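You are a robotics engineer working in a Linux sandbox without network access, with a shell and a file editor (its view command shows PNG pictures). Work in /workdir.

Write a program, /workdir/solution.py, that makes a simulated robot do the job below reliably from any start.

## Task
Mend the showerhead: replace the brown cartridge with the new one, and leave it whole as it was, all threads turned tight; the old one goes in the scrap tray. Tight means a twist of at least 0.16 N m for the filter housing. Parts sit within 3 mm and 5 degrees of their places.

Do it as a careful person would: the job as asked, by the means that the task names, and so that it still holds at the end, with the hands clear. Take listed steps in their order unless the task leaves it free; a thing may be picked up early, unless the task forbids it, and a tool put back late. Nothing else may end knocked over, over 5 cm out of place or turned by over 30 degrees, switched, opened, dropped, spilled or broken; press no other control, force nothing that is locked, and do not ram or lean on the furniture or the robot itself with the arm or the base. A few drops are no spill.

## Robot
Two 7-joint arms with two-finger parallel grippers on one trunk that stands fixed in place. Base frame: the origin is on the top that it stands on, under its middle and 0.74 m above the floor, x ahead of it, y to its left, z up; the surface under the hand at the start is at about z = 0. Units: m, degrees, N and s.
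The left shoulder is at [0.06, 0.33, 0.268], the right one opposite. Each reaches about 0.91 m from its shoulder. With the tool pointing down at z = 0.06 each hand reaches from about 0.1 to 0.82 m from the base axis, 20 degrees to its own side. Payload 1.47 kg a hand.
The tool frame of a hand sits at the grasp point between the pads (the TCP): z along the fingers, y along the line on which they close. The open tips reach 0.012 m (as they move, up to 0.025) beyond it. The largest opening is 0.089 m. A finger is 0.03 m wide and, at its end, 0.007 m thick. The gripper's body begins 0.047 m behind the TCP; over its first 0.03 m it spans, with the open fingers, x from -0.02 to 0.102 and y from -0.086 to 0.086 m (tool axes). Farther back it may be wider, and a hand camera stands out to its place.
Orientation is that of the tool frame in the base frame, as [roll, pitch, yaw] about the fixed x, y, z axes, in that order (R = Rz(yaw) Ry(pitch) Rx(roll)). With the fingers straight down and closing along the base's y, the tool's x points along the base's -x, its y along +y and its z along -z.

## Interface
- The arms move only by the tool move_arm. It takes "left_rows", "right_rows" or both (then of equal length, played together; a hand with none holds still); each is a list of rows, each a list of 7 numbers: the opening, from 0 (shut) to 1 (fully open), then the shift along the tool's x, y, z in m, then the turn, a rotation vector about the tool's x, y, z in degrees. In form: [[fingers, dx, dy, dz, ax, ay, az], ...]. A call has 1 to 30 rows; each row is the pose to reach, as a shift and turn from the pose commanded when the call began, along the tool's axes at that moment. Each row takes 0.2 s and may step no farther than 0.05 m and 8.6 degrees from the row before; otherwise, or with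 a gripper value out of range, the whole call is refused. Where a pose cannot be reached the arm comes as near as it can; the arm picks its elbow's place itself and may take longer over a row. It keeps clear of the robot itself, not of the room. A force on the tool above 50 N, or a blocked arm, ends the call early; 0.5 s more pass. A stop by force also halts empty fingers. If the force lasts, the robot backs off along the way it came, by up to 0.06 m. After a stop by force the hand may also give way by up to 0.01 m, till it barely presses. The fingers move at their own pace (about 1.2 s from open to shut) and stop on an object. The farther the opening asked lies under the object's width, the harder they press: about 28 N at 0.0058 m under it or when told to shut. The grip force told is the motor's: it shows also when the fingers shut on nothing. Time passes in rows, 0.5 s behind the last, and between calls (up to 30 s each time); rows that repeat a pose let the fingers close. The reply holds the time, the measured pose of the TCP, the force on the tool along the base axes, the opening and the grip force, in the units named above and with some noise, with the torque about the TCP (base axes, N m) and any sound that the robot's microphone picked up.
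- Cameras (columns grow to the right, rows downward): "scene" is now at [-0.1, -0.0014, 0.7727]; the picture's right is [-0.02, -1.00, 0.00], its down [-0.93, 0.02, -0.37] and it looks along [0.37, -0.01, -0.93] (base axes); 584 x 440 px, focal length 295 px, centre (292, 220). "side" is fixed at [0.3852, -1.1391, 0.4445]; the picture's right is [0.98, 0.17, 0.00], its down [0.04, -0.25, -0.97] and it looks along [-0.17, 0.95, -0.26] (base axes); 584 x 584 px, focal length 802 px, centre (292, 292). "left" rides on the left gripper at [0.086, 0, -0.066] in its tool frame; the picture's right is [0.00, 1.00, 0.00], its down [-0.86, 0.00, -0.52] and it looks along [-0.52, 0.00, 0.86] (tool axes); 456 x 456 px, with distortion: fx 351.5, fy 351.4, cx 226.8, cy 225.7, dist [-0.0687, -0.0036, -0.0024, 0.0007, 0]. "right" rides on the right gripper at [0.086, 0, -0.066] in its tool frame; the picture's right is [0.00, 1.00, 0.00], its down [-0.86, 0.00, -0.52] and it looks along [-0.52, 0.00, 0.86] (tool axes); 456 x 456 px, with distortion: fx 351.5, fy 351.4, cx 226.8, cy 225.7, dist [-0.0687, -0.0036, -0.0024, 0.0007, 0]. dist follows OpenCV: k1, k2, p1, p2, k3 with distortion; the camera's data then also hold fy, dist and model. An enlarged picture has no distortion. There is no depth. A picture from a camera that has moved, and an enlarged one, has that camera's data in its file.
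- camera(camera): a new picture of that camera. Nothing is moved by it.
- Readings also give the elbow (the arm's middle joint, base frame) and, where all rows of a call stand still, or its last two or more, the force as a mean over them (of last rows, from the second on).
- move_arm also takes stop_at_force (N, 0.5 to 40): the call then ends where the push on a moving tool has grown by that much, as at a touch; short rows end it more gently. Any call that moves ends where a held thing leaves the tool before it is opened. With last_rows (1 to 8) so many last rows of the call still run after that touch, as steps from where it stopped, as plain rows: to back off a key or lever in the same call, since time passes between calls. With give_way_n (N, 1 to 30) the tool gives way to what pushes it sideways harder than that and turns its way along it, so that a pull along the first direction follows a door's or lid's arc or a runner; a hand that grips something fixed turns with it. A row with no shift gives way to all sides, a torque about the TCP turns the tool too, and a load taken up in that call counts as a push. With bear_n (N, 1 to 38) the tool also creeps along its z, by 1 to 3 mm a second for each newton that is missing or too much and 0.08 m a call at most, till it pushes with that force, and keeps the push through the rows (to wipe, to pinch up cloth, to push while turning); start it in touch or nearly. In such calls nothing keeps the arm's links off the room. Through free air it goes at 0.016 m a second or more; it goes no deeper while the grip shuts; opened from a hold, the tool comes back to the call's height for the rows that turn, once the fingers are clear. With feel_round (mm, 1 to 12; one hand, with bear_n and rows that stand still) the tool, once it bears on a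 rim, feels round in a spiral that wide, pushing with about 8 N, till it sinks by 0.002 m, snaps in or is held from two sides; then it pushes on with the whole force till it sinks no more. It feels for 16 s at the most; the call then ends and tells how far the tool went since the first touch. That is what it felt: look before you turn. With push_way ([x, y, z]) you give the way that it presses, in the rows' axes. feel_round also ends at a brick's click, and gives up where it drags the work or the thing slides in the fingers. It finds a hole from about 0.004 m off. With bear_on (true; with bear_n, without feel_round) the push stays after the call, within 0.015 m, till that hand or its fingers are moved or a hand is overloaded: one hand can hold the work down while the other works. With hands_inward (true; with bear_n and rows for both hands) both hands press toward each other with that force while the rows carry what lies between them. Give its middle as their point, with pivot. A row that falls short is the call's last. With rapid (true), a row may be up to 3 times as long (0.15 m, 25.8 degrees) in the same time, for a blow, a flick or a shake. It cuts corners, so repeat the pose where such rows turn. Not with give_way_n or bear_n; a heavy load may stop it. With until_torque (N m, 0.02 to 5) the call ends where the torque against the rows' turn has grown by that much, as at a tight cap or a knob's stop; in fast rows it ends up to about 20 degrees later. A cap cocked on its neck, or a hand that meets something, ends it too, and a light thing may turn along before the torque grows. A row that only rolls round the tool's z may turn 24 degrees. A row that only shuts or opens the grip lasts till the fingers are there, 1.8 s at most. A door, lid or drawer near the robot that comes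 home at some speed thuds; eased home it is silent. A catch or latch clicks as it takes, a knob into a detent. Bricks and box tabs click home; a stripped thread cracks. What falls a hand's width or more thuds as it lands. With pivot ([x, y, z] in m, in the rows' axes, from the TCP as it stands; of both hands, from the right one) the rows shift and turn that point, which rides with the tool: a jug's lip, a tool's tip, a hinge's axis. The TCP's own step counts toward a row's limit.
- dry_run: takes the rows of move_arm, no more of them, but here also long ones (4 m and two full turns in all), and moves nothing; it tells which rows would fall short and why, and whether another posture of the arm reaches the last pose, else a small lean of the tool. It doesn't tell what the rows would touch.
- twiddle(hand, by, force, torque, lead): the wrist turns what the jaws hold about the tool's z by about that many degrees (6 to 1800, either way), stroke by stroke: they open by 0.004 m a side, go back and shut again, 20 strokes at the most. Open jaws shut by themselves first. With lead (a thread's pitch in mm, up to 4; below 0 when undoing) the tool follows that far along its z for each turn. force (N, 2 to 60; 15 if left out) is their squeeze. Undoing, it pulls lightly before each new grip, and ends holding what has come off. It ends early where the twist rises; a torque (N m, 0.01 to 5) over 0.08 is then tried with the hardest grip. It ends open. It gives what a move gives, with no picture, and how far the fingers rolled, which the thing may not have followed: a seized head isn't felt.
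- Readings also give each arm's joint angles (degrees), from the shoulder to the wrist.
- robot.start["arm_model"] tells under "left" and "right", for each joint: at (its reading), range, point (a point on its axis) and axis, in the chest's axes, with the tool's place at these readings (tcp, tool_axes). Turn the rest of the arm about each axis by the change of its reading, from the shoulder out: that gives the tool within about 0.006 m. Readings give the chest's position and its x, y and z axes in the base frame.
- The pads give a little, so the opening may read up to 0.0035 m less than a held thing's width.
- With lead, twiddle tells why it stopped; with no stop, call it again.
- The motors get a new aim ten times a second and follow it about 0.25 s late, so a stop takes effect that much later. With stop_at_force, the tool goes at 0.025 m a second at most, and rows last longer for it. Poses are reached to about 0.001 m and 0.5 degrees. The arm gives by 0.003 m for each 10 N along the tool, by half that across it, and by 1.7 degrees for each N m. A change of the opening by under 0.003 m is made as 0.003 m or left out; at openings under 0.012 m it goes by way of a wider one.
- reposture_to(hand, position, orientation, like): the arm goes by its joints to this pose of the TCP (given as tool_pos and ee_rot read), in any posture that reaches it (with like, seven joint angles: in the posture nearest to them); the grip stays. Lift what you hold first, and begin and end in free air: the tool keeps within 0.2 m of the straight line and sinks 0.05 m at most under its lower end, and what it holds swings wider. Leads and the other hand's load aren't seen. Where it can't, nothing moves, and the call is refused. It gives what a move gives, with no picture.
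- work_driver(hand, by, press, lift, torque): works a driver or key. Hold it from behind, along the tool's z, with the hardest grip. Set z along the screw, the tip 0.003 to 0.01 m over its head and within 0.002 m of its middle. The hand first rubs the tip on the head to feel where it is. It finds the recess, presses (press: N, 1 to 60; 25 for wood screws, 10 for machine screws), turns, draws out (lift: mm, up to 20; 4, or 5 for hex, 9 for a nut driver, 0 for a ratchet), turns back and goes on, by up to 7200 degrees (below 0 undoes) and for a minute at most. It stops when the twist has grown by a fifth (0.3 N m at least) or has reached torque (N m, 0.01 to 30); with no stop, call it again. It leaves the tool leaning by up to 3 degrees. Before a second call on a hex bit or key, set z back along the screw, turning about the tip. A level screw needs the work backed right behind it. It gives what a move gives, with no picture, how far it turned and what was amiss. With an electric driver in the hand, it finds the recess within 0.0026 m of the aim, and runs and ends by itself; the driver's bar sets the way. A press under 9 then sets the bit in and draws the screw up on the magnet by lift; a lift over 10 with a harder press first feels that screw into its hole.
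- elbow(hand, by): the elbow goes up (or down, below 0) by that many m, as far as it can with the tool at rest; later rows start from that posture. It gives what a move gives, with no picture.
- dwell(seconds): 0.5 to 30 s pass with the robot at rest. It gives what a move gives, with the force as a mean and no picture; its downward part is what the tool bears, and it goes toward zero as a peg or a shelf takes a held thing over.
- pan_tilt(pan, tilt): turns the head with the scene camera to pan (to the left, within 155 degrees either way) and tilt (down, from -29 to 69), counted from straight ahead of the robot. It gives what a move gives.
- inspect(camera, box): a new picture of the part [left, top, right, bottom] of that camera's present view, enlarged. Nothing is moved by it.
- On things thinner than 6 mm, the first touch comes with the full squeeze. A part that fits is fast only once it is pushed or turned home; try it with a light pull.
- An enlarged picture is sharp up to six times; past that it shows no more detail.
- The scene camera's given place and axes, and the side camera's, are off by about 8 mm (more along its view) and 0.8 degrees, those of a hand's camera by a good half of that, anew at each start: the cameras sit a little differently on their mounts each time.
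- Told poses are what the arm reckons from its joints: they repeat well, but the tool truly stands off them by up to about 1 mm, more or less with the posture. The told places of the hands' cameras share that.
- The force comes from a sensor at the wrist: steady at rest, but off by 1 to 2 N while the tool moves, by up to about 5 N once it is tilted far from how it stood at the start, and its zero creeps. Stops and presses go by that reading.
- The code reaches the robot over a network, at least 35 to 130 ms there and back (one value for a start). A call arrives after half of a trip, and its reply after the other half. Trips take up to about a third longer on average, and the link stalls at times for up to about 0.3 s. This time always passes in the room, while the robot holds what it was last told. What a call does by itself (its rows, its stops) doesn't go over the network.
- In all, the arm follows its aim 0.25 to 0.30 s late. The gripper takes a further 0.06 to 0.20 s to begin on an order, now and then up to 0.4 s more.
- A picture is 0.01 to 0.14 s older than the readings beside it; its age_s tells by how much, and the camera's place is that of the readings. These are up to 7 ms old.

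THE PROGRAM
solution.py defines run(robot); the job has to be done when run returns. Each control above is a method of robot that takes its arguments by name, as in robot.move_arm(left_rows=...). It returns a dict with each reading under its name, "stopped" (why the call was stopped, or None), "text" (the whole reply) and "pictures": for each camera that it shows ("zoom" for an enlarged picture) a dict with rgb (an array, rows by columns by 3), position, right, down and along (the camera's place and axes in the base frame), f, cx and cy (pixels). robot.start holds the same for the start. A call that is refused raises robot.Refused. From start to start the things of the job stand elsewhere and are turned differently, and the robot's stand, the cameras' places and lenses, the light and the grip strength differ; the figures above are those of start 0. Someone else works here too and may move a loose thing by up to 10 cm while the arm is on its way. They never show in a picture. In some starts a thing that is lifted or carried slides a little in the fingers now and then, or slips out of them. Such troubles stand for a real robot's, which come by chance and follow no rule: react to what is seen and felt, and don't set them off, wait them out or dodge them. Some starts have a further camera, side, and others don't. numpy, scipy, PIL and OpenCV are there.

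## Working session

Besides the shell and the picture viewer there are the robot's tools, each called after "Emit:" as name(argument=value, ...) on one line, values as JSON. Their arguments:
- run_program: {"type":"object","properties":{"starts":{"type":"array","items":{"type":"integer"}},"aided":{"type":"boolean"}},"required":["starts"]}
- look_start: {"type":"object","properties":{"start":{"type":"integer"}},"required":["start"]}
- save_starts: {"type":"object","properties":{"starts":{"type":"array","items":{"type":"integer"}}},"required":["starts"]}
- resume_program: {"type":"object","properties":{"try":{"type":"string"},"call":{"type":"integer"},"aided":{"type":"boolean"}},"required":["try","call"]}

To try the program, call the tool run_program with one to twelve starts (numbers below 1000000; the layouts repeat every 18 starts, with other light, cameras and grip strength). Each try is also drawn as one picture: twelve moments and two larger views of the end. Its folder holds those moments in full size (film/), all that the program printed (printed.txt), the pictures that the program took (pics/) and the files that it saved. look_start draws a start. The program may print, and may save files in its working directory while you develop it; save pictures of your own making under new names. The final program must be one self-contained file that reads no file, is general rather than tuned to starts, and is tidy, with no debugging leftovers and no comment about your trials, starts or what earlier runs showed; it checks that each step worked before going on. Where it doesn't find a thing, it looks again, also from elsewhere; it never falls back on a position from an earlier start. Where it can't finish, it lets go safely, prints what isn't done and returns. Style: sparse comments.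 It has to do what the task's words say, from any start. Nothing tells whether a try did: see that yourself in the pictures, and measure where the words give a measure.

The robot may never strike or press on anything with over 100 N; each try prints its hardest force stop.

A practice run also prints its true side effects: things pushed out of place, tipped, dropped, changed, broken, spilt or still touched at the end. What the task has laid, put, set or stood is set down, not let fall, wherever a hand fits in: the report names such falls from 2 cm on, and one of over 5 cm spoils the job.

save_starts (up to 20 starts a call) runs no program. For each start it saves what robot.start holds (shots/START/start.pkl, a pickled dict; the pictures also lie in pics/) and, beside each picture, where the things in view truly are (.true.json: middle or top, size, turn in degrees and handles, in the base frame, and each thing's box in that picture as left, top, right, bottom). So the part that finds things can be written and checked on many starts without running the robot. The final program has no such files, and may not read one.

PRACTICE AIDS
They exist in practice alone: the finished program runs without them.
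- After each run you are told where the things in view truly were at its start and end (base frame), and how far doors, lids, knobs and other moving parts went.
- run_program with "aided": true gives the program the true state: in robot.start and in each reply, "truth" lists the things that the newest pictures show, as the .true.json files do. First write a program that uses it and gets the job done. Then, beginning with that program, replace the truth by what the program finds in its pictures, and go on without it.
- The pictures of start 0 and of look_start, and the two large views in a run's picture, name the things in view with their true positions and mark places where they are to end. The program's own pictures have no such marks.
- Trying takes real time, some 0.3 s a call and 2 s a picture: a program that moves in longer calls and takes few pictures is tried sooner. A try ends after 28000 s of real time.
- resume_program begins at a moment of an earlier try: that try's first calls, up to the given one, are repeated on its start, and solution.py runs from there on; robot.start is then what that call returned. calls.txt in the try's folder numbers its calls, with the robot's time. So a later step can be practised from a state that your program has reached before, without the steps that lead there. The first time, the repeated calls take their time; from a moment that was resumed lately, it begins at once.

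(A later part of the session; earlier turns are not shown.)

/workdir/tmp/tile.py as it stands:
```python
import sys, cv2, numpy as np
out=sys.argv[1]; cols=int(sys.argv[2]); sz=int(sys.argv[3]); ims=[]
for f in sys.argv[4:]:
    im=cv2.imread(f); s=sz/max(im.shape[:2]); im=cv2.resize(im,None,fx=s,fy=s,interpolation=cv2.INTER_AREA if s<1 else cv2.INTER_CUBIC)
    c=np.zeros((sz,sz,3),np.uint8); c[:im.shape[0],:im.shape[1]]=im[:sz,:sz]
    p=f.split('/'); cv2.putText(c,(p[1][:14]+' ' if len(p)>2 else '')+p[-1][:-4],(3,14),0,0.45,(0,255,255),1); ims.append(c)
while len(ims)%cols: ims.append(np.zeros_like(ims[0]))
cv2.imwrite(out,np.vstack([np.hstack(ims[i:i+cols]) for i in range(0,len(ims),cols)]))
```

```bash
cd /workdir; cat > dev/elib.py <<'E'
import numpy as np, pickle, math
from scipy.spatial.transform import Rotation as Rot
np.set_printoptions(precision=4, suppress=True, linewidth=160)
def down(psi,tilt=0):
    c,s=math.cos(math.radians(psi)),math.sin(math.radians(psi))
    return np.array([[c,s,0],[s,-c,0],[0,0,-1.]])@Rot.from_euler('y',-tilt,degrees=True).as_matrix()
class Bot:
    def __init__(s,robot,h='left',st=None):
        s.r=robot; s.st=dict(robot.start) if st is None else st; s.h=h; s.open=min(1,s.st[h+'_finger_gap']/0.089) if s.st[h+'_grip_force']<5 else 0
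        s.sync(); s.last=s.st
    def sync(s):
        s.p,s.R=s.pose(); y=s.R[:,1]; s.psi=(math.degrees(math.atan2(y[0],-y[1])))%360; s.tilt=round(math.degrees(math.asin(-s.R[2,0])))
    def call(s,name,**k):
        r=getattr(s.r,name)(**k); s.st.update(r); s.last=r; return r
    def pose(s): return np.array(s.st[s.h+'_tool_pos']),Rot.from_euler('xyz',s.st[s.h+'_ee_rot'],degrees=True).as_matrix()
    def F(s): return np.array(s.st[s.h+'_force'])
    def row(s,a,R): return [s.open,*map(float,s.R.T@(a-s.p)),*map(float,Rot.from_matrix(s.R.T@R).as_rotvec(degrees=True))]
    def dry(s,p,psi,tilt=0): return s.r.dry_run(**{s.h+'_rows':[s.row(np.array(p),down(psi,tilt))]})['text']
    def go(s,p=None,psi=None,tilt=None,step=0.03,astep=8,z=None,**k):
        p=s.p.copy() if p is None else np.array(p,float); psi=s.psi if psi is None else psi; tilt=s.tilt if tilt is None else tilt
        if z is not None: p[2]=z
        n=max(1,int(np.ceil(max(np.linalg.norm(p-s.p)/step,math.hypot(psi-s.psi,tilt-s.tilt)/astep))))
        W=[(s.p+(p-s.p)*i/n,s.psi+(psi-s.psi)*i/n,s.tilt+(tilt-s.tilt)*i/n) for i in range(1,n+1)]
        for j in range(0,n,20):
            w=W[j:j+20]
            r=s.call('move_arm',**{s.h+'_rows':[s.row(a,down(b,t)) for a,b,t in w]},**k)
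            if r['stopped'] or 'short' in r['text']:
                o=s.psi; s.sync(); s.psi+=360*round((o-s.psi)/360); return r
            s.p,s.psi,s.tilt=w[-1]; s.R=down(s.psi,s.tilt)
        return r
    def grip(s,gap):
        s.open=float(np.clip(gap/0.089,0,1)); return s.call('move_arm',**{s.h+'_rows':[[s.open,0,0,0,0,0,0]]*2})
    def truth(s,name):
        for t in s.st['truth']:
            if t['name']==name: return t
    def say(s,tag='',names=None):
        t=s.st; h=s.h
        tr=' | '.join(f"{x['name'][:3]} {x['centre']} y{x['yaw']:.0f} t{x['tilt']}" for x in t.get('truth',[]) if 'centre' in x and x['name'][:3] in (names or ()))
        snd=[l for l in s.last['text'].split('\n') if not l.startswith(('left_','right_','chest','head pan','time_s','stopped in','taken','stops so')) and 'joints allow' not in l]
        print(tag,h[0],t[h+'_tool_pos'],'%.0f'%s.psi,'F',t[h+'_force'],'Tz',t[h+'_ft_torque'][2],'g',t[h+'_finger_gap'],round(t[h+'_grip_force']),(s.last['stopped'] or '')[:70],snd or '',tr)
    def cam(s): return s.call('camera',camera=s.h)['pictures'][s.h]
    def zoom(s,cam,p,half):
        c=s.r.start['pictures'][cam] if cam=='side' and cam in s.r.start.get('pictures',{}) else s.call('camera',camera=cam)['pictures'][cam]
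        d=np.array(p)-c['position']; z=d@c['along']; u=c['cx']+c['f']*(d@c['right'])/z; v=c['cy']+c['f']*(d@c['down'])/z; w=half*c['f']/z
        H,W=c['rgb'].shape[:2]
        return s.call('inspect',camera=cam,box=[int(max(0,u-w)),int(max(0,v-w)),int(min(W,u+w)),int(min(H,v+w))])
    def press(s,f,n=3):
        for i in range(n):
            F=s.F(); s.go(s.p+np.array([F[0]*0.00012,F[1]*0.00012,np.clip((F[2]-f)*0.00025,-0.003,0.003)]))
E
cat > dev/e6.py <<'E'
def run(robot):
    b=Bot(robot,'right'); out=[]
    p=np.array([0.27,-0.62,0.22]); b.go([0.3,-0.45,0.33]); b.go(p,190)
    for gap,psi in((0.089,190),(0.042,190),(0.042,100),(0.07,100),(0.089,100),(0.089,10)):
        b.grip(gap); b.go(psi=psi); z=b.zoom('side',p+[0,0,0.09],0.125)['pictures']['zoom']; out.append((z,b.pose(),b.st['right_finger_gap'])); b.say(); print(b.st['right_joint angles'])
    pickle.dump(out,open('hand.pkl','wb'))
E
cat dev/elib.py dev/e6.py > solution.py
```

```text
(no output)
```

Emit:
run_program(starts=[0], aided=true)

```text
start 0: the program ran to its end; ended at 22 s after 20 calls; force stops 0; side effects: none; picture: runs/009_start0/film.png
truly, at the start (base frame, m): spray head middle [0.208, -0.071, 0.028], turned -42.0 degrees; new cartridge middle [0.134, -0.234, 0.027], turned -86.0 degrees; filter housing middle [0.208, -0.071, 0.088], turned -42.0 degrees; scrap tray top [0.171, 0.155, 0.004], turned -120.0 degrees; leaflet middle [0.475, -0.182, 0.133], turned -101.0 degrees; pen pot middle [0.365, 0.13, 0.05], turned -97.0 degrees
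truly, at the end (base frame, m): spray head middle [0.208, -0.071, 0.028], turned -42.0 degrees; new cartridge middle [0.134, -0.234, 0.027], turned -86.0 degrees; filter housing middle [0.208, -0.071, 0.088], turned -42.0 degrees; scrap tray top [0.171, 0.155, 0.004], turned -120.0 degrees; leaflet middle [0.475, -0.182, 0.133], turned -101.0 degrees; pen pot middle [0.365, 0.13, 0.05], turned -97.0 degrees; face tissues box middle [0.585, -0.73, 0.06], turned -81.0 degrees
 r [0.2712, -0.616, 0.2223] 190 F [0.0, 0.2, 0.1] Tz 0.0 g 0.089 0  ['1.60 times; it has an f, cx and cy of its own'] 
[71.6, -115.7, -38.2, 129.4, -78.2, 145.1, -175.0]
 r [0.2711, -0.616, 0.2222] 190 F [0.1, 0.2, -0.2] Tz 0.0 g 0.0419 0  ['1.60 times; it has an f, cx and cy of its own'] 
[71.6, -115.7, -38.2, 129.4, -78.2, 145.1, -175.1]
 r [0.2705, -0.6169, 0.2215] 100 F [-0.1, 0.0, 0.2] Tz 0.0 g 0.0419 0  ['1.60 times; it has an f, cx and cy of its own'] 
[49.7, -93.3, -54.5, 132.0, -68.1, 118.5, -93.9]
 r [0.2705, -0.6169, 0.2215] 100 F [0.1, -0.2, 0.1] Tz 0.0 g 0.0701 0  ['1.60 times; it has an f, cx and cy of its own'] 
[49.7, -93.3, -54.5, 132.1, -68.1, 118.5, -94.0]
 r [0.2705, -0.6169, 0.2215] 100 F [0.0, 0.0, 0.0] Tz -0.01 g 0.089 0  ['1.60 times; it has an f, cx and cy of its own'] 
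[49.7, -93.3, -54.5, 132.1, -68.1, 118.5, -94.0]
 r [0.2707, -0.617, 0.2213] 10 F [0.1, -0.1, -0.2] Tz 0.0 g 0.089 0  ['1.60 times; it has an f, cx and cy of its own'] 
[42.0, -80.1, -59.1, 132.3, -61.5, 106.5, -8.9]
```

```bash
cd /workdir; d=$(ls -d runs/* | tail -1); ls $d; cat > tmp/h.py <<'E'
import pickle,cv2,numpy as np,sys
o=pickle.load(open(sys.argv[1],'rb')); ims=[]
for c,(p,R),g in o:
    im=c['rgb'][:,:,::-1].copy(); ax=0 if abs(R[:,0]@c['right'])>0.7 else 1
    def pr(q):
        v=q-c['position']; z=v@c['along']; return (int(c['cx']+c['f']*(v@c['right'])/z),int(c['cy']+c['f']*(v@c['down'])/z))
    for a in range(-12,13,2): cv2.line(im,pr(p+R[:,ax]*a/100+R[:,2]*0.04),pr(p+R[:,ax]*a/100-R[:,2]*0.2),(0,0,255) if a==0 else (0,200,0),1)
    for z in range(-20,5,2): cv2.line(im,pr(p+R[:,ax]*0.12+R[:,2]*z/100),pr(p-R[:,ax]*0.12+R[:,2]*z/100),(0,0,255) if z%10==0 else (0,200,0),1)
    ims.append(cv2.resize(cv2.addWeighted(im,0.5,c['rgb'][:,:,::-1].copy(),0.5,10),(584,584)))
cv2.imwrite('tmp/t.png',np.vstack([np.hstack(ims[:3]),np.hstack(ims[3:])]))
E
python3 tmp/h.py $(find $d -name hand.pkl)
```

```text
calls.txt
film
film.png
hand.pkl
pics
printed.txt
solution.py
```

View /workdir/tmp/t.png

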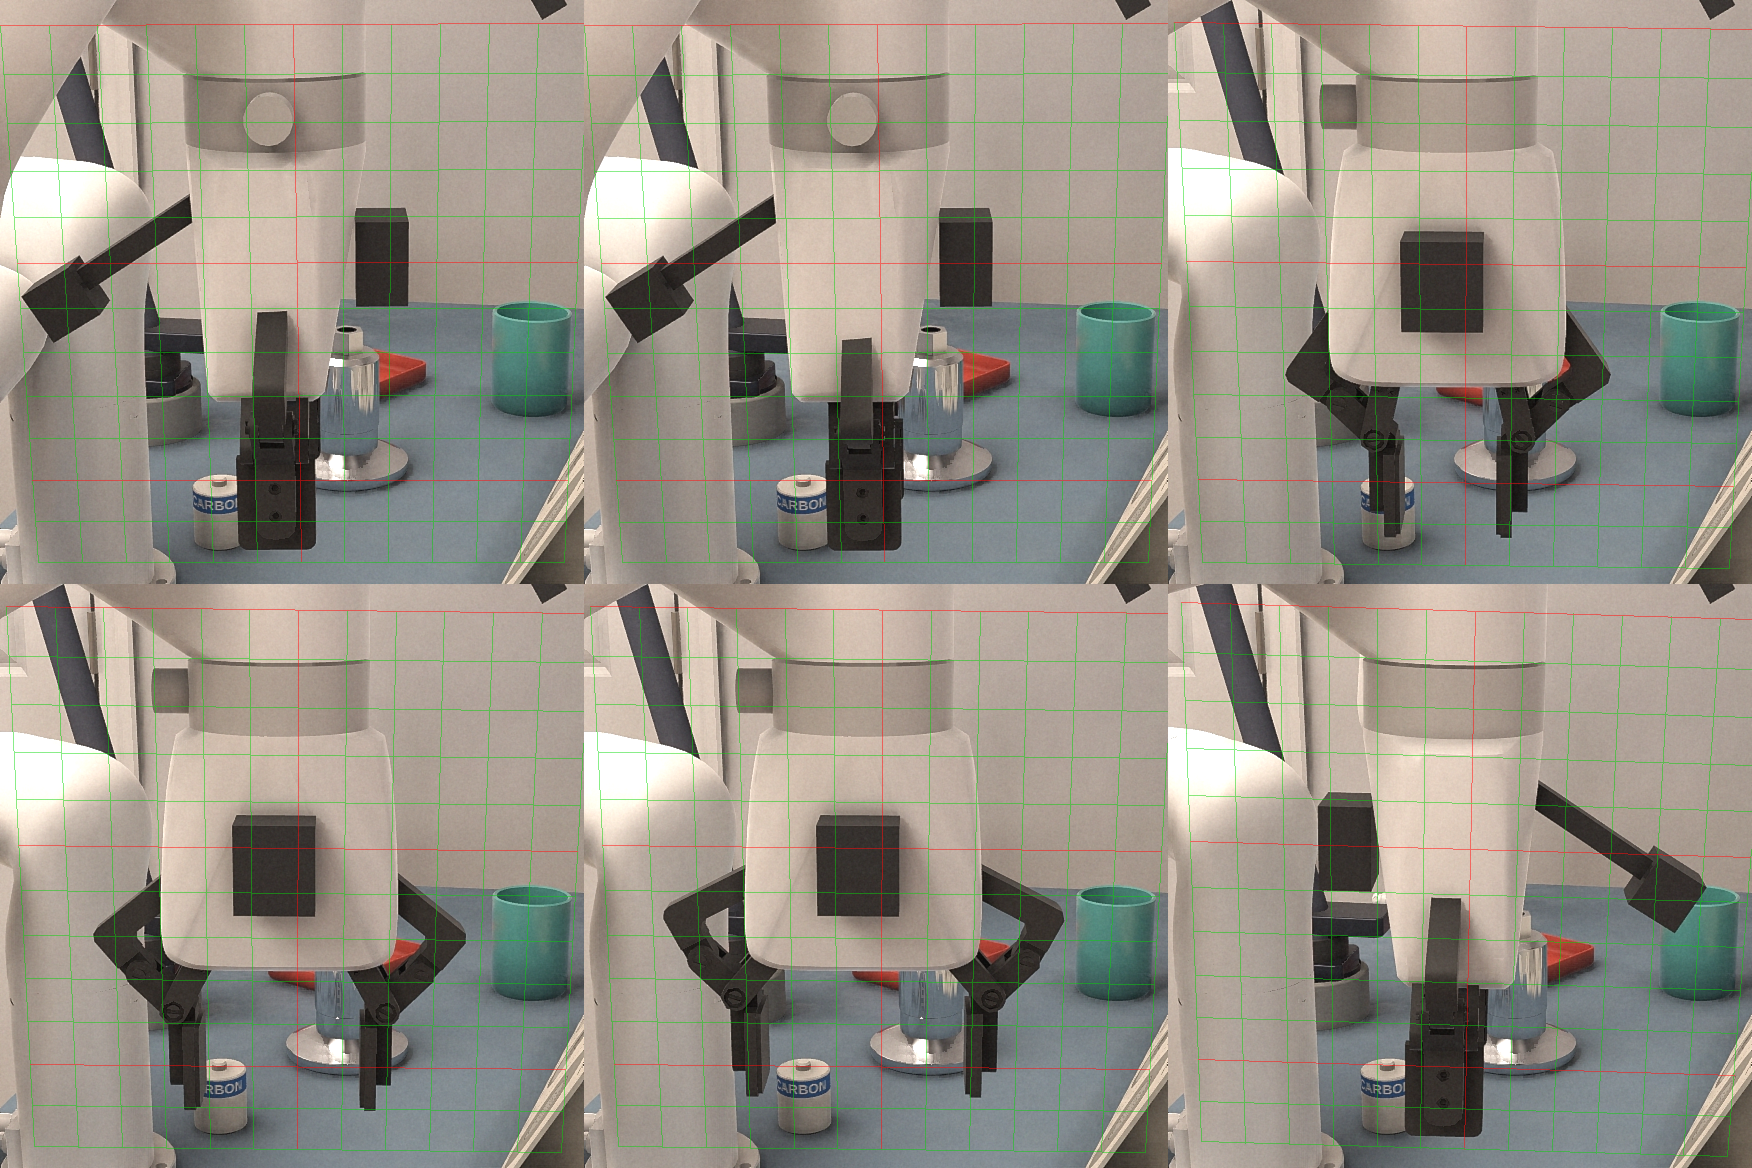

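```bash
cd /workdir; cat > tmp/ortho.py <<'E'
import pickle,cv2,numpy as np
def ortho(c,z,x0=-0.6,x1=0.9,y0=-1.0,y1=1.0,res=0.004):
    X,Y=np.meshgrid(np.arange(x1,x0,-res),np.arange(y1,y0,-res),indexing='ij')
    v=np.stack([X,Y,X*0+z],-1)-c['position']; d=np.maximum(v@c['along'],1e-3)
    return cv2.remap(c['rgb'][:,:,::-1].copy(),(c['cx']+c['f']*(v@c['right'])/d).astype('f4'),(c['cy']+c['f']*(v@c['down'])/d).astype('f4'),1)
ims=[]
for s in(0,2,4,5,8,7,9,13,14):
    d=pickle.load(open(f'shots/{s}/start.pkl','rb')); im=ortho(d['pictures']['scene'],0)
    for x in np.arange(-0.4,0.9,0.2): cv2.line(im,(0,int((0.9-x)/0.004)),(500,int((0.9-x)/0.004)),(0,0,255) if abs(x)<1e-6 else (0,200,0),1)
    for y in np.arange(-0.8,1,0.2): cv2.line(im,(int((1-y)/0.004),0),(int((1-y)/0.004),375),(0,0,255) if abs(y)<1e-6 else (0,200,0),1)
    cv2.putText(im,str(s),(5,25),0,0.9,(0,255,255),2); ims.append(im)
cv2.imwrite('tmp/t.png',np.vstack([np.hstack(ims[i:i+3]) for i in(0,3,6)]))
E
python3 tmp/ortho.py
```

```text
(no output)
```

View /workdir/tmp/t.png

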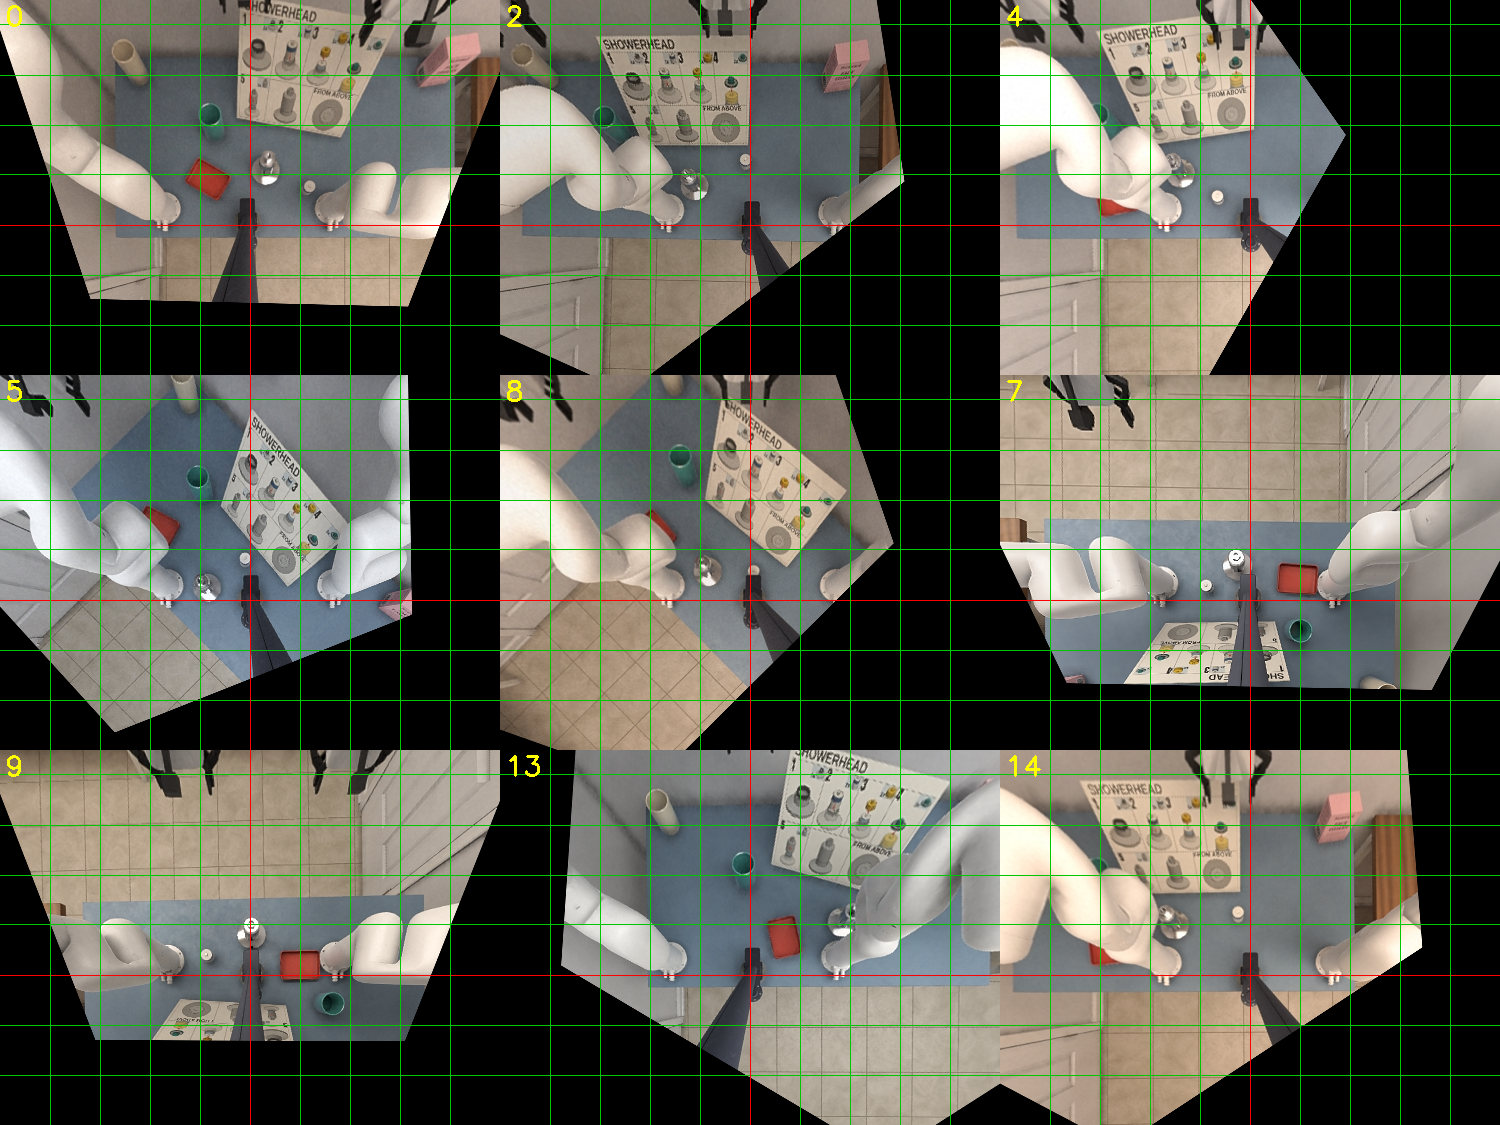

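```bash
cd /workdir; cat > dev/k2.py <<'E'
import numpy as np, math
def spin(axis, deg):
    a = np.radians(np.asarray(deg, float))
    i, j = (axis + 1) % 3, (axis + 2) % 3
    R = np.zeros(a.shape + (3, 3))
    R[..., axis, axis] = 1
    R[..., i, i] = R[..., j, j] = np.cos(a)
    R[..., j, i] = np.sin(a)
    R[..., i, j] = -R[..., j, i]
    return R
def apply(R, v): return (R @ np.asarray(v, float)[..., None])[..., 0]
def flip(R): return np.swapaxes(R, -1, -2)
def unit(v): return v / np.maximum(np.linalg.norm(v, axis=-1, keepdims=True), 1e-9)
def wrap(a): return (a + 180) % 360 - 180
UPPER, FORE, WRIST = np.array([0.0525, 0, 0.293]), np.array([-0.0775, 0, 0.3425]), np.array([-0.076, 0, 0.2468])
TOOL = np.diag([-1.0, -1, 1])
class Chain:
    def __init__(self, side, limits):
        self.sign = -1 if side == 'left' else 1
        self.shoulder = np.array([0.06, -0.33 * self.sign, 0.268]); self.limits = np.array(limits)
    def frames(self, q):
        R, o, Rs, os = np.eye(3), self.shoulder + np.zeros(q.shape[:-1] + (3,)), [], []
        for i in range(7):
            o = o + apply(R, {3: UPPER, 4: FORE, 6: WRIST}.get(i, np.zeros(3)))
            R = R @ (spin(1, q[..., i]) if i % 2 else spin(2, self.sign * q[..., i]))
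            Rs.append(R); os.append(o)
        return Rs, os
    def tool(self, q):
        Rs, os = self.frames(q); return os[6], Rs[6] @ TOOL
    def solve(self, p, R, step=4):
        q7 = np.arange(-168, 169, step, dtype=float)
        R6 = (R @ TOOL)[..., None, :, :] @ spin(2, -self.sign * q7)
        d = np.asarray(p)[..., None, :] - apply(R6, WRIST) - self.shoulder
        lu, lf = np.linalg.norm(UPPER), np.linalg.norm(FORE)
        with np.errstate(invalid='ignore', divide='ignore'):
            q4 = np.degrees(np.arccos(((d * d).sum(-1) - lu ** 2 - lf ** 2) / (2 * lu * lf)) + math.atan2(UPPER[0], UPPER[2]) - math.atan2(FORE[0], FORE[2]))
            Ry = spin(1, q4); e1 = unit(UPPER + apply(Ry, FORE)); e2 = e1 * 0 + [0, 1, 0]; e3 = np.cross(e1, e2)
            E1, a6 = unit(d), R6[..., 1]; k = (E1 * a6).sum(-1); n1 = unit(a6 - k[..., None] * E1)
            phi = np.arccos(-(Ry[..., 2] * e1).sum(-1) * k / ((Ry[..., 2] * e3).sum(-1) * np.sqrt(1 - k * k)))[..., None]
        out = []
        for way in (1, -1):
            E3 = np.cos(phi) * n1 + way * np.sin(phi) * np.cross(E1, n1)
            Rs = np.stack([E1, np.cross(E3, E1), E3], -1) @ np.stack([e1, e2, e3], -2)
            M = flip(Rs @ Ry) @ R6
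            for lean in (1, -1):
                q = np.degrees([self.sign * np.arctan2(lean * Rs[..., 1, 2], lean * Rs[..., 0, 2]), lean * np.arccos(np.clip(Rs[..., 2, 2], -1, 1)),
                                self.sign * np.arctan2(lean * Rs[..., 2, 1], -lean * Rs[..., 2, 0]), np.radians(q4),
                                self.sign * np.arctan2(-M[..., 0, 1], M[..., 1, 1]), np.arctan2(-M[..., 2, 0], M[..., 2, 2]), np.radians(q7 + 0 * q4)])
                out.append(np.moveaxis(q, 0, -1))
        return np.concatenate(out, -2)
    def slack(self, q): return np.minimum(q - self.limits[:, 0], self.limits[:, 1] - q).min(-1)
    def follow(self, q, p, R, rounds=4):
        for _ in range(rounds):
            Rs, os = self.frames(q)
            axes = np.stack([Rs[i][..., 1] if i % 2 else self.sign * Rs[i][..., 2] for i in range(7)], -2)
            J = flip(np.concatenate([np.cross(axes, os[6][..., None, :] - np.stack(os, -2)), axes], -1))
            err = np.concatenate([p - os[6], 0.5 * np.cross(flip(Rs[6] @ TOOL), flip(R)).sum(-2)], -1)
            q = q + np.degrees(apply(flip(J), np.linalg.solve(J @ flip(J) + 1e-5 * np.eye(6), err[..., None])[..., 0]))
        return q
E
cat > tmp/t.py <<'E'
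exec(open('dev/elib.py').read()); exec(open('dev/k2.py').read())
d=pickle.load(open('shots/0/start.pkl','rb'))
C={h:Chain(h,d['arm_model'][h]['range']) for h in('left','right')}
for h in C: print(C[h].tool(np.array(d['arm_model'][h]['at']))[0],d[h+'_tool_pos'])
for h,psi,tilt,z in(('left',80,45,0.037),('left',70,45,0.037),('left',90,45,0.037),('left',140,45,0.037),('right',-100,15,0.085),('right',-90,15,0.085),('right',80,-25,0.085)):
    p=np.array([0.208,-0.03,z]); q=C[h].solve(p,down(psi,tilt)); q=q[C[h].slack(q)>8]
    P,R=C[h].tool(q); el=C[h].frames(q)[1][3]; k=np.argsort(-el[:,2]+np.abs(q[:,2])*1e-4)[:3]
    print(h,psi,len(q),np.abs(P-p).max().round(6),np.abs(R-down(psi,tilt)).max().round(6)); print(np.hstack([q[k].round(0),el[k].round(2)]))
q=np.array([27.9, 8.4, 12.4, 90.1, -1.8, 81.7, -139.4]); p,R=C['left'].tool(q); print(C['left'].follow(q,p+[0,0,0.01],R))
E
python3 tmp/t.py
```

```text
[0.463  0.0013 0.3308] [0.4632, 0.0012, 0.3308]
[ 0.3515 -0.3008  0.3629] [0.3514, -0.3009, 0.363]
left 80 177 0.0 0.0
[[ 41.     5.    18.   155.   119.    31.    24.     0.11   0.27   0.55]
 [102.     7.   -43.   155.   119.    36.    28.     0.08   0.25   0.55]
 [  6.     9.    52.   154.   120.    26.    20.     0.13   0.28   0.55]]
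left 70 187 0.0 0.0
[[ 41.     7.    15.   153.   103.    35.    28.     0.12   0.26   0.55]
 [119.    14.   -63.   154.   106.    48.    32.     0.06   0.23   0.55]
 [-10.    16.    65.   152.   102.    23.    24.     0.17   0.3    0.54]]
left 90 167 0.0 0.0
[[ 65.     4.    -3.   155.   136.    28.    20.     0.09   0.26   0.56]
 [ 26.     6.    36.   155.   138.    26.    16.     0.11   0.27   0.56]
 [108.     6.   -44.   156.   135.    31.    24.     0.07   0.26   0.56]]
left 140 165 0.0 0.0
[[  58.      5.     16.    155.   -127.     31.    -24.      0.09    0.26    0.56]
 [ 108.      6.    -34.    155.   -128.     28.    -20.      0.06    0.25    0.56]
 [  18.      8.     55.    156.   -126.     35.    -28.      0.11    0.27    0.55]]
right -100 96 0.0 0.0
[[ 66.   -18.    -3.   167.    12.    16.   152.     0.05  -0.37   0.56]
 [ 61.   -17.     4.   167.    18.    17.   148.     0.04  -0.36   0.56]
 [ 71.   -18.    -9.   168.     6.    16.   156.     0.06  -0.37   0.56]]
right -90 96 0.0 0.0
[[ 60.   -17.     4.   166.    24.    19.   132.     0.04  -0.36   0.56]
 [ 67.   -17.    -4.   166.    18.    18.   136.     0.05  -0.36   0.56]
 [ 53.   -17.    12.   165.    30.    20.   128.     0.03  -0.35   0.56]]
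right 80 100 0.0 0.0
[[  70.    -17.      2.    170.     57.      5.    -64.      0.05   -0.36    0.56]
 [  50.     -4.     -8.    153.   -126.    -18.     92.      0.09   -0.31    0.56]
 [  31.     -4.     10.    153.   -122.    -19.     88.      0.08   -0.31    0.56]]
[  27.9518    8.5968   12.4241   88.216    -1.8387   83.3917 -139.3787]
```

```bash
cd /workdir; cat >> dev/elib.py <<'E'
def q_of(b): return np.array(b.st[b.h+'_joint angles'])
def repo(b,C,q):
    p,R=C.tool(q); t0=b.st['time_s']
    r=b.call('reposture_to',hand=b.h,position=list(map(float,p)),orientation=list(map(float,Rot.from_matrix(R).as_euler('xyz',degrees=True))),like=list(map(float,q)))
    b.sync(); print('repo',b.h,q.round(0),(q_of(b)-q).round(1),((b.p-p)*1000).round(1),round(b.st['time_s']-t0,1),r['stopped'])
def nearest(b,C,p,R):
    q=C.solve(np.array(p),R,2); q=q[C.slack(q)>6]; el=C.frames(q)[1][3]
    return q[np.argmin(np.linalg.norm(q-q_of(b),axis=1)-600*el[:,2])]
E
cat > dev/e7.py <<'E'
LIM=[[-175.0, 175.0], [-116.0, 118.0], [-175.0, 175.0], [-3.0, 181.0], [-175.0, 175.0], [-95.0, 178.0], [-175.0, 175.0]]
def run(robot):
    b=Bot(robot); b.psi=360; b.R=down(360); a=Bot(robot,'right',b.st); CL,CR=Chain('left',LIM),Chain('right',LIM)
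    def setdown(z,N):
        b.go(z=z+0.006,step=0.02); b.go(z=z-0.004,step=0.002,stop_at_force=2); b.say('set',N)
    c=np.array([0.2075,-0.071])
    b.go(z=0.185,step=0.01)
    H=[0.29,-0.18]; V=[0.21,-0.19]
    b.go([*V,0.185],300); b.go([*H,0.185],220); setdown(0.055,('fil',)); b.grip(0.08); b.go(z=0.17); b.grip(0.06)
    q0=q_of(b); W=[(b.p+(np.array([*c,0.15])-b.p)*f,b.psi+(300-b.psi)*f) for f in np.linspace(0,1,20)]
    for p,s in W: q0=CL.follow(q0,p,down(s))
    b.go([*c,0.15],300); print('pred',q0.round(1),q_of(b))
    b.go(z=0.0985,step=0.01); b.grip(0.038)
    b.go(z=0.125,step=0.01); b.go([*V,0.125],290); setdown(0.0265,('vit','str')); b.grip(0.06); b.go(z=0.2)
    b.grip(0.07); u=np.array([math.cos(math.radians(72)),math.sin(math.radians(72))])
    b.go([0.27,0.02,0.22],360)
    pB=np.array([*(c+0.014*u),0.037])
    repo(b,CL,nearest(b,CL,pB+[*(0.03*u),0.13],down(72,45)))
    b.go(pB+[*(0.03*u),0.03],72,45); b.go(pB+[0,0,0.008],step=0.01); b.go(pB-[0,0,0.008],step=0.002,stop_at_force=3); b.say('fork',('spr',)); print(q_of(b)); b.cam()
    a.grip(0.06); a.go([0.3,-0.2,0.3],180)
    repo(a,CR,nearest(a,CR,[*(c-0.03*u),0.2],down(252,15)))
    for rel,tilt in((180,0),(180,8),(180,15),(180,22),(200,0),(200,15),(220,0),(220,15),(160,15)):
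        d=np.array([math.cos(math.radians(72+rel)),math.sin(math.radians(72+rel))])
        print(rel,tilt,a.dry([*(c+0.008*d*tilt/20),0.084],72+rel,tilt)[:150])
E
cat dev/elib.py dev/k2.py dev/e7.py > solution.py
```

```text
(no output)
```

Emit:
resume_program(try="006_start0", call=78, aided=true)

```text
start 0: the program ran to its end; ended at 181 s after 36 calls; force stops 0; side effects: sf head is still touched; picture: runs/010_start0/film.png
truly, at the start (base frame, m): spray head middle [0.208, -0.071, 0.028], turned -42.0 degrees; new cartridge middle [0.134, -0.234, 0.027], turned -86.0 degrees; filter housing middle [0.208, -0.071, 0.088], turned -42.0 degrees; scrap tray top [0.171, 0.155, 0.004], turned -120.0 degrees; leaflet middle [0.475, -0.182, 0.133], turned -101.0 degrees; pen pot middle [0.365, 0.13, 0.05], turned -97.0 degrees
truly, at the end (base frame, m): spray head middle [0.207, -0.071, 0.028], turned 31.0 degrees; new cartridge middle [0.134, -0.234, 0.027], turned -86.0 degrees; vitamin cartridge middle [0.209, -0.19, 0.012], turned 22.0 degrees; strainer middle [0.208, -0.19, 0.026], turned 22.0 degrees; filter housing middle [0.294, -0.18, 0.044], turned -43.0 degrees; brown cartridge middle [0.207, -0.071, 0.051], turned 31.0 degrees; scrap tray top [0.171, 0.155, 0.004], turned -120.0 degrees; scrap tray middle [0.171, 0.155, 0.011], turned -120.0 degrees; pen pot middle [0.365, 0.13, 0.05], turned -97.0 degrees; leaflet middle [0.475, -0.182, 0.133], turned -101.0 degrees
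set l [0.2887, -0.1802, 0.0552] 220 F [0.0, 0.5, 0.5] Tz 0.0 g 0.0573 27 stopped in row 5 (left hand): the force on the tool changed by as much  fil [0.288, -0.18, 0.044] y-42 t0
pred [ 34.2  -2.6  35.4 133.    2.   49.1   8.3] [ 34.   -2.9  35.4 133.3   2.7  48.8   7.7]
set l [0.2104, -0.1898, 0.0299] 290 F [-0.3, 0.1, 0.3] Tz 0.02 g 0.0416 18 stopped in row 4 (left hand): the force on the tool changed by as much  
repo left [ 28. -22.  24. 157.  78.  45.  64.] [ 0.9  0.1 -0.8 -0.1 -0.4 -0.3  0.4] [ 0.3 -0.1  0.1] 2.2 None
fork l [0.2121, -0.0576, 0.0426] 72 F [-0.2, 1.0, 0.4] Tz 0.07 g 0.0701 0 stopped in row 4 (left hand): the force on the tool changed by as much  spr [0.207, -0.071, 0.028] y31 t0
[ 31.9   9.5  26.8 149.  106.5  30.4  28.6]
repo right [  90.  -64.  -32.  166.  -33.   62. -168.] [ 4.7 -2.6 -3.4 -0.5 -4.5  2.7  3.9] [-0.4  0.2  0. ] 1.5 None
180 0 every row is in reach
180 8 every row is in reach
180 15 every row is in reach
180 22 every row is in reach
200 0 every row is in reach
200 15 every row is in reach
220 0 every row is in reach
220 15 right hand would fall short: row 1 (row 1: joint 7 at its end (1 is at the shoulder); short by 0.03 m and 10.0 degrees; another posture of the arm rea
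160 15 every row is in reach
```

```bash
cd /workdir; cat > dev/e8.py <<'E'
LIM=[[-175.0, 175.0], [-116.0, 118.0], [-175.0, 175.0], [-3.0, 181.0], [-175.0, 175.0], [-95.0, 178.0], [-175.0, 175.0]]
def run(robot):
    st=dict(robot.start); st.update(robot.dwell(seconds=0.5))
    b=Bot(robot,'left',st); a=Bot(robot,'right',b.st); c=np.array([0.2075,-0.071]); N=('spr','bro')
    b.zoom('side',[*(c+[0,0.03]),0.07],0.12); b.say('b',N)
    for i in range(4): b.go(b.p-[0,0,0.001]); b.say('b',N)
    d=np.array([math.cos(math.radians(252)),math.sin(math.radians(252))])
    a.go([*(c+0.006*d),0.12],252,15); a.go(z=0.0845,step=0.005,stop_at_force=3); a.say('a',N); a.grip(0); a.say('a',N); b.say('b')
    b.zoom('side',[*c,0.08],0.1); a.cam(); b.cam()
    for i in range(22):
        a.go(a.p+[0,0,0.001 if i<14 else 0.002]); a.say('a',N); print('      b',b.st['left_force'],b.st['left_tool_pos'])
    b.zoom('side',[*c,0.08],0.1)
E
cat dev/elib.py dev/k2.py dev/e8.py > solution.py; tail -3 runs/010_start0/calls.txt
```

```text
112 180.8 s dry_run
113 180.8 s dry_run
114 180.9 s dry_run
```

Emit:
resume_program(try="010_start0", call=105, aided=true)

```text
start 0: the program ran to its end; ended at 208 s after 38 calls; force stops 0; side effects: sf head is still touched; sf spent is still touched; picture: runs/011_start0/film.png
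truly, at the start (base frame, m): spray head middle [0.208, -0.071, 0.028], turned -42.0 degrees; new cartridge middle [0.134, -0.234, 0.027], turned -86.0 degrees; filter housing middle [0.208, -0.071, 0.088], turned -42.0 degrees; scrap tray top [0.171, 0.155, 0.004], turned -120.0 degrees; leaflet middle [0.475, -0.182, 0.133], turned -101.0 degrees; pen pot middle [0.365, 0.13, 0.05], turned -97.0 degrees
truly, at the end (base frame, m): spray head middle [0.207, -0.07, 0.028], turned 31.0 degrees; new cartridge middle [0.134, -0.234, 0.027], turned -86.0 degrees; vitamin cartridge middle [0.209, -0.19, 0.012], turned 22.0 degrees; strainer middle [0.208, -0.19, 0.026], turned 22.0 degrees; filter housing middle [0.294, -0.18, 0.044], turned -43.0 degrees; brown cartridge middle [0.208, -0.07, 0.083], turned 31.0 degrees; scrap tray top [0.171, 0.155, 0.004], turned -120.0 degrees; scrap tray middle [0.171, 0.155, 0.011], turned -120.0 degrees; pen pot middle [0.365, 0.13, 0.05], turned -97.0 degrees; leaflet middle [0.475, -0.182, 0.133], turned -101.0 degrees
7, -0.0766, 0.0936] 252 F [0.8, -0.1, -6.4] Tz 0.04 g 0.0416 28   spr [0.207, -0.07, 0.028] y31 t0 | bro [0.207, -0.07, 0.06] y31 t0
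      b [0.3, 0.6, 6.4] [0.2128, -0.0586, 0.0416]
a r [0.2057, -0.0766, 0.0941] 252 F [1.0, 0.1, -6.1] Tz 0.04 g 0.0416 27   spr [0.207, -0.07, 0.028] y31 t0 | bro [0.207, -0.07, 0.06] y31 t0
      b [0.3, 0.7, 6.4] [0.2128, -0.0586, 0.0416]
a r [0.2058, -0.0769, 0.0956] 252 F [0.4, 0.4, -5.3] Tz 0.03 g 0.0416 28   spr [0.207, -0.07, 0.028] y31 t0 | bro [0.208, -0.07, 0.062] y31 t0
      b [0.2, 0.5, 6.4] [0.2128, -0.0586, 0.0416]
a r [0.2058, -0.0769, 0.096] 252 F [1.1, 0.3, -6.4] Tz 0.04 g 0.0416 28   spr [0.207, -0.07, 0.028] y31 t0 | bro [0.208, -0.071, 0.062] y31 t0
      b [0.2, 0.7, 6.4] [0.2128, -0.0586, 0.0416]
a r [0.2057, -0.0769, 0.0975] 252 F [1.2, 0.2, -6.2] Tz 0.05 g 0.0416 28   spr [0.207, -0.07, 0.028] y31 t0 | bro [0.208, -0.071, 0.063] y31 t0
      b [0.2, 0.5, 6.5] [0.2128, -0.0586, 0.0416]
a r [0.2055, -0.0767, 0.0997] 252 F [-0.4, 0.2, -5.2] Tz 0.03 g 0.0416 28   spr [0.207, -0.07, 0.028] y31 t0 | bro [0.208, -0.07, 0.066] y31 t0
      b [0.4, 0.5, 6.1] [0.2128, -0.0586, 0.0416]
a r [0.2059, -0.0765, 0.1015] 252 F [0.2, 0.2, -6.6] Tz 0.02 g 0.0416 28   spr [0.207, -0.07, 0.028] y31 t0 | bro [0.208, -0.07, 0.068] y31 t0
      b [0.4, 0.4, 6.3] [0.2127, -0.0586, 0.0416]
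a r [0.2059, -0.077, 0.1036] 252 F [0.6, 0.2, -6.7] Tz 0.02 g 0.0416 28   spr [0.207, -0.07, 0.028] y31 t0 | bro [0.208, -0.07, 0.07] y31 t0
      b [0.1, 0.5, 6.4] [0.2127, -0.0586, 0.0416]
a r [0.2056, -0.0767, 0.1071] 252 F [0.9, -0.4, -6.2] Tz 0.03 g 0.0416 28   spr [0.207, -0.07, 0.028] y31 t0 | bro [0.207, -0.071, 0.073] y31 t0
      b [0.2, 0.4, 6.3] [0.2127, -0.0586, 0.0416]
a r [0.2053, -0.0768, 0.109] 252 F [0.8, 0.0, -6.0] Tz 0.03 g 0.0416 28   spr [0.207, -0.07, 0.028] y31 t0 | bro [0.207, -0.071, 0.075] y31 t0
      b [0.1, 0.7, 6.5] [0.2127, -0.0586, 0.0416]
a r [0.2059, -0.0767, 0.1128] 252 F [0.5, 0.3, -2.6] Tz 0.05 g 0.0416 28   spr [0.207, -0.07, 0.028] y31 t0 | bro [0.208, -0.07, 0.079] y31 t0
      b [0.3, 0.4, 6.6] [0.2128, -0.0586, 0.0416]
a r [0.2061, -0.0766, 0.1136] 252 F [0.7, -0.3, -3.6] Tz 0.03 g 0.0416 28   spr [0.207, -0.07, 0.028] y31 t0 | bro [0.208, -0.07, 0.08] y31 t0
      b [0.2, 0.8, 6.5] [0.2128, -0.0586, 0.0416]
a r [0.2062, -0.0765, 0.1172] 252 F [0.8, 0.1, -1.2] Tz 0.03 g 0.0416 28   spr [0.207, -0.07, 0.028] y31 t0 | bro [0.208, -0.07, 0.083] y31 t0
      b [0.2, 0.5, 6.5] [0.2128, -0.0586, 0.0416]
```

```bash
cd /workdir; d=$(ls -d runs/* | tail -1); echo $d; head -30 $d/printed.txt | cut -c1-200; rm tmp/t.png; python3 tmp/tile.py tmp/t.png 3 500 $(ls $d/pics/*.png | grep -v -e /000_ -e _side -e _scene | tail -6)
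```

```text
runs/011_start0
b l [0.2123, -0.0577, 0.0425] 72 F [-0.4, 0.9, 0.1] Tz 0.07 g 0.0701 0  ['3.56 times; it has an f, cx and cy of its own'] spr [0.207, -0.071, 0.028] y31 t0 | bro [0.207, -0.071, 0.051] y31 t0
b l [0.2126, -0.058, 0.0423] 72 F [0.2, 0.8, 1.9] Tz 0.03 g 0.0701 1   spr [0.207, -0.071, 0.028] y31 t0 | bro [0.207, -0.071, 0.051] y31 t0
b l [0.212, -0.0581, 0.0421] 72 F [0.4, 1.4, 4.7] Tz 0.05 g 0.0704 1   spr [0.207, -0.071, 0.028] y31 t0 | bro [0.207, -0.071, 0.051] y31 t0
b l [0.212, -0.0581, 0.0421] 72 F [0.4, 1.3, 4.6] Tz 0.06 g 0.0704 2   spr [0.207, -0.071, 0.028] y31 t0 | bro [0.207, -0.071, 0.051] y31 t0
b l [0.2127, -0.0586, 0.0417] 72 F [0.1, 0.5, 6.2] Tz 0.04 g 0.0704 2   spr [0.207, -0.071, 0.028] y31 t0 | bro [0.207, -0.071, 0.051] y31 t0
a r [0.2062, -0.0771, 0.0847] 252 F [1.0, 0.1, -0.4] Tz 0.04 g 0.0602 0   spr [0.207, -0.071, 0.028] y31 t0 | bro [0.207, -0.071, 0.051] y31 t0
a r [0.2057, -0.0769, 0.0849] 252 F [0.7, -0.3, 0.3] Tz 0.08 g 0.0416 28   spr [0.207, -0.071, 0.028] y31 t0 | bro [0.208, -0.071, 0.051] y31 t0
b l [0.2128, -0.0586, 0.0417] 72 F [0.2, 0.5, 6.3] Tz 0.04 g 0.0704 2   
a r [0.2057, -0.0769, 0.085] 252 F [1.8, 1.4, -3.7] Tz 0.08 g 0.0416 28   spr [0.207, -0.071, 0.028] y31 t0 | bro [0.208, -0.071, 0.051] y31 t0
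      b [0.3, 0.5, 6.3] [0.2128, -0.0586, 0.0417]
a r [0.2056, -0.0769, 0.0853] 252 F [1.6, 0.9, -6.3] Tz 0.03 g 0.0416 28   spr [0.207, -0.071, 0.028] y31 t0 | bro [0.208, -0.071, 0.051] y31 t0
      b [0.3, 0.6, 6.3] [0.2128, -0.0586, 0.0417]
a r [0.2056, -0.0769, 0.0854] 252 F [1.2, 0.4, -6.5] Tz 0.04 g 0.0416 27   spr [0.207, -0.071, 0.028] y31 t0 | bro [0.208, -0.071, 0.051] y31 t0
      b [0.2, 0.5, 6.4] [0.2128, -0.0586, 0.0417]
a r [0.2053, -0.0772, 0.0868] 252 F [1.1, 0.0, -6.2] Tz 0.03 g 0.0416 28   spr [0.207, -0.071, 0.028] y31 t0 | bro [0.207, -0.071, 0.053] y31 t0
      b [0.2, 0.5, 6.2] [0.2128, -0.0586, 0.0417]
a r [0.2053, -0.0765, 0.0883] 252 F [0.3, -1.0, -5.9] Tz 0.01 g 0.0416 28   spr [0.207, -0.07, 0.028] y31 t0 | bro [0.207, -0.07, 0.054] y31 t0
      b [0.4, 0.5, 6.3] [0.2128, -0.0586, 0.0416]
a r [0.2057, -0.0764, 0.0894] 252 F [0.1, -0.1, -6.1] Tz 0.02 g 0.0416 28   spr [0.207, -0.07, 0.028] y31 t0 | bro [0.208, -0.07, 0.055] y31 t0
      b [0.5, 0.7, 6.4] [0.2128, -0.0586, 0.0417]
a r [0.2056, -0.0765, 0.0901] 252 F [0.6, 0.4, -6.4] Tz 0.03 g 0.0416 28   spr [0.207, -0.07, 0.028] y31 t0 | bro [0.208, -0.07, 0.056] y31 t0
      b [0.4, 0.5, 6.3] [0.2128, -0.0586, 0.0416]
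a r [0.2056, -0.0766, 0.0915] 252 F [0.9, 0.0, -6.1] Tz 0.03 g 0.0416 28   spr [0.207, -0.07, 0.028] y31 t0 | bro [0.208, -0.07, 0.058] y31 t0
      b [0.3, 0.7, 6.4] [0.2128, -0.0586, 0.0416]
a r [0.2056, -0.0766, 0.092] 252 F [1.0, 0.0, -6.1] Tz 0.03 g 0.0416 28   spr [0.207, -0.07, 0.028] y31 t0 | bro [0.208, -0.07, 0.058] y31 t0
      b [0.4, 0.5, 6.4] [0.2128, -0.0586, 0.0416]
a r [0.2057, -0.0766, 0.0936] 252 F [0.8, -0.1, -6.4] Tz 0.04 g 0.0416 28   spr [0.207, -0.07, 0.028] y31 t0 | bro [0.207, -0.07, 0.06] y31 t0
      b [0.3, 0.6, 6.4] [0.2128, -0.0586, 0.0416]
a r [0.2057, -0.0766, 0.0941] 252 F [1.0, 0.1, -6.1] Tz 0.04 g 0.0416 27   spr [0.207, -0.07, 0.028] y31 t0 | bro [0.207, -0.07, 0.06] y31 t0
      b [0.3, 0.7, 6.4] [0.2128, -0.0586, 0.0416]
```

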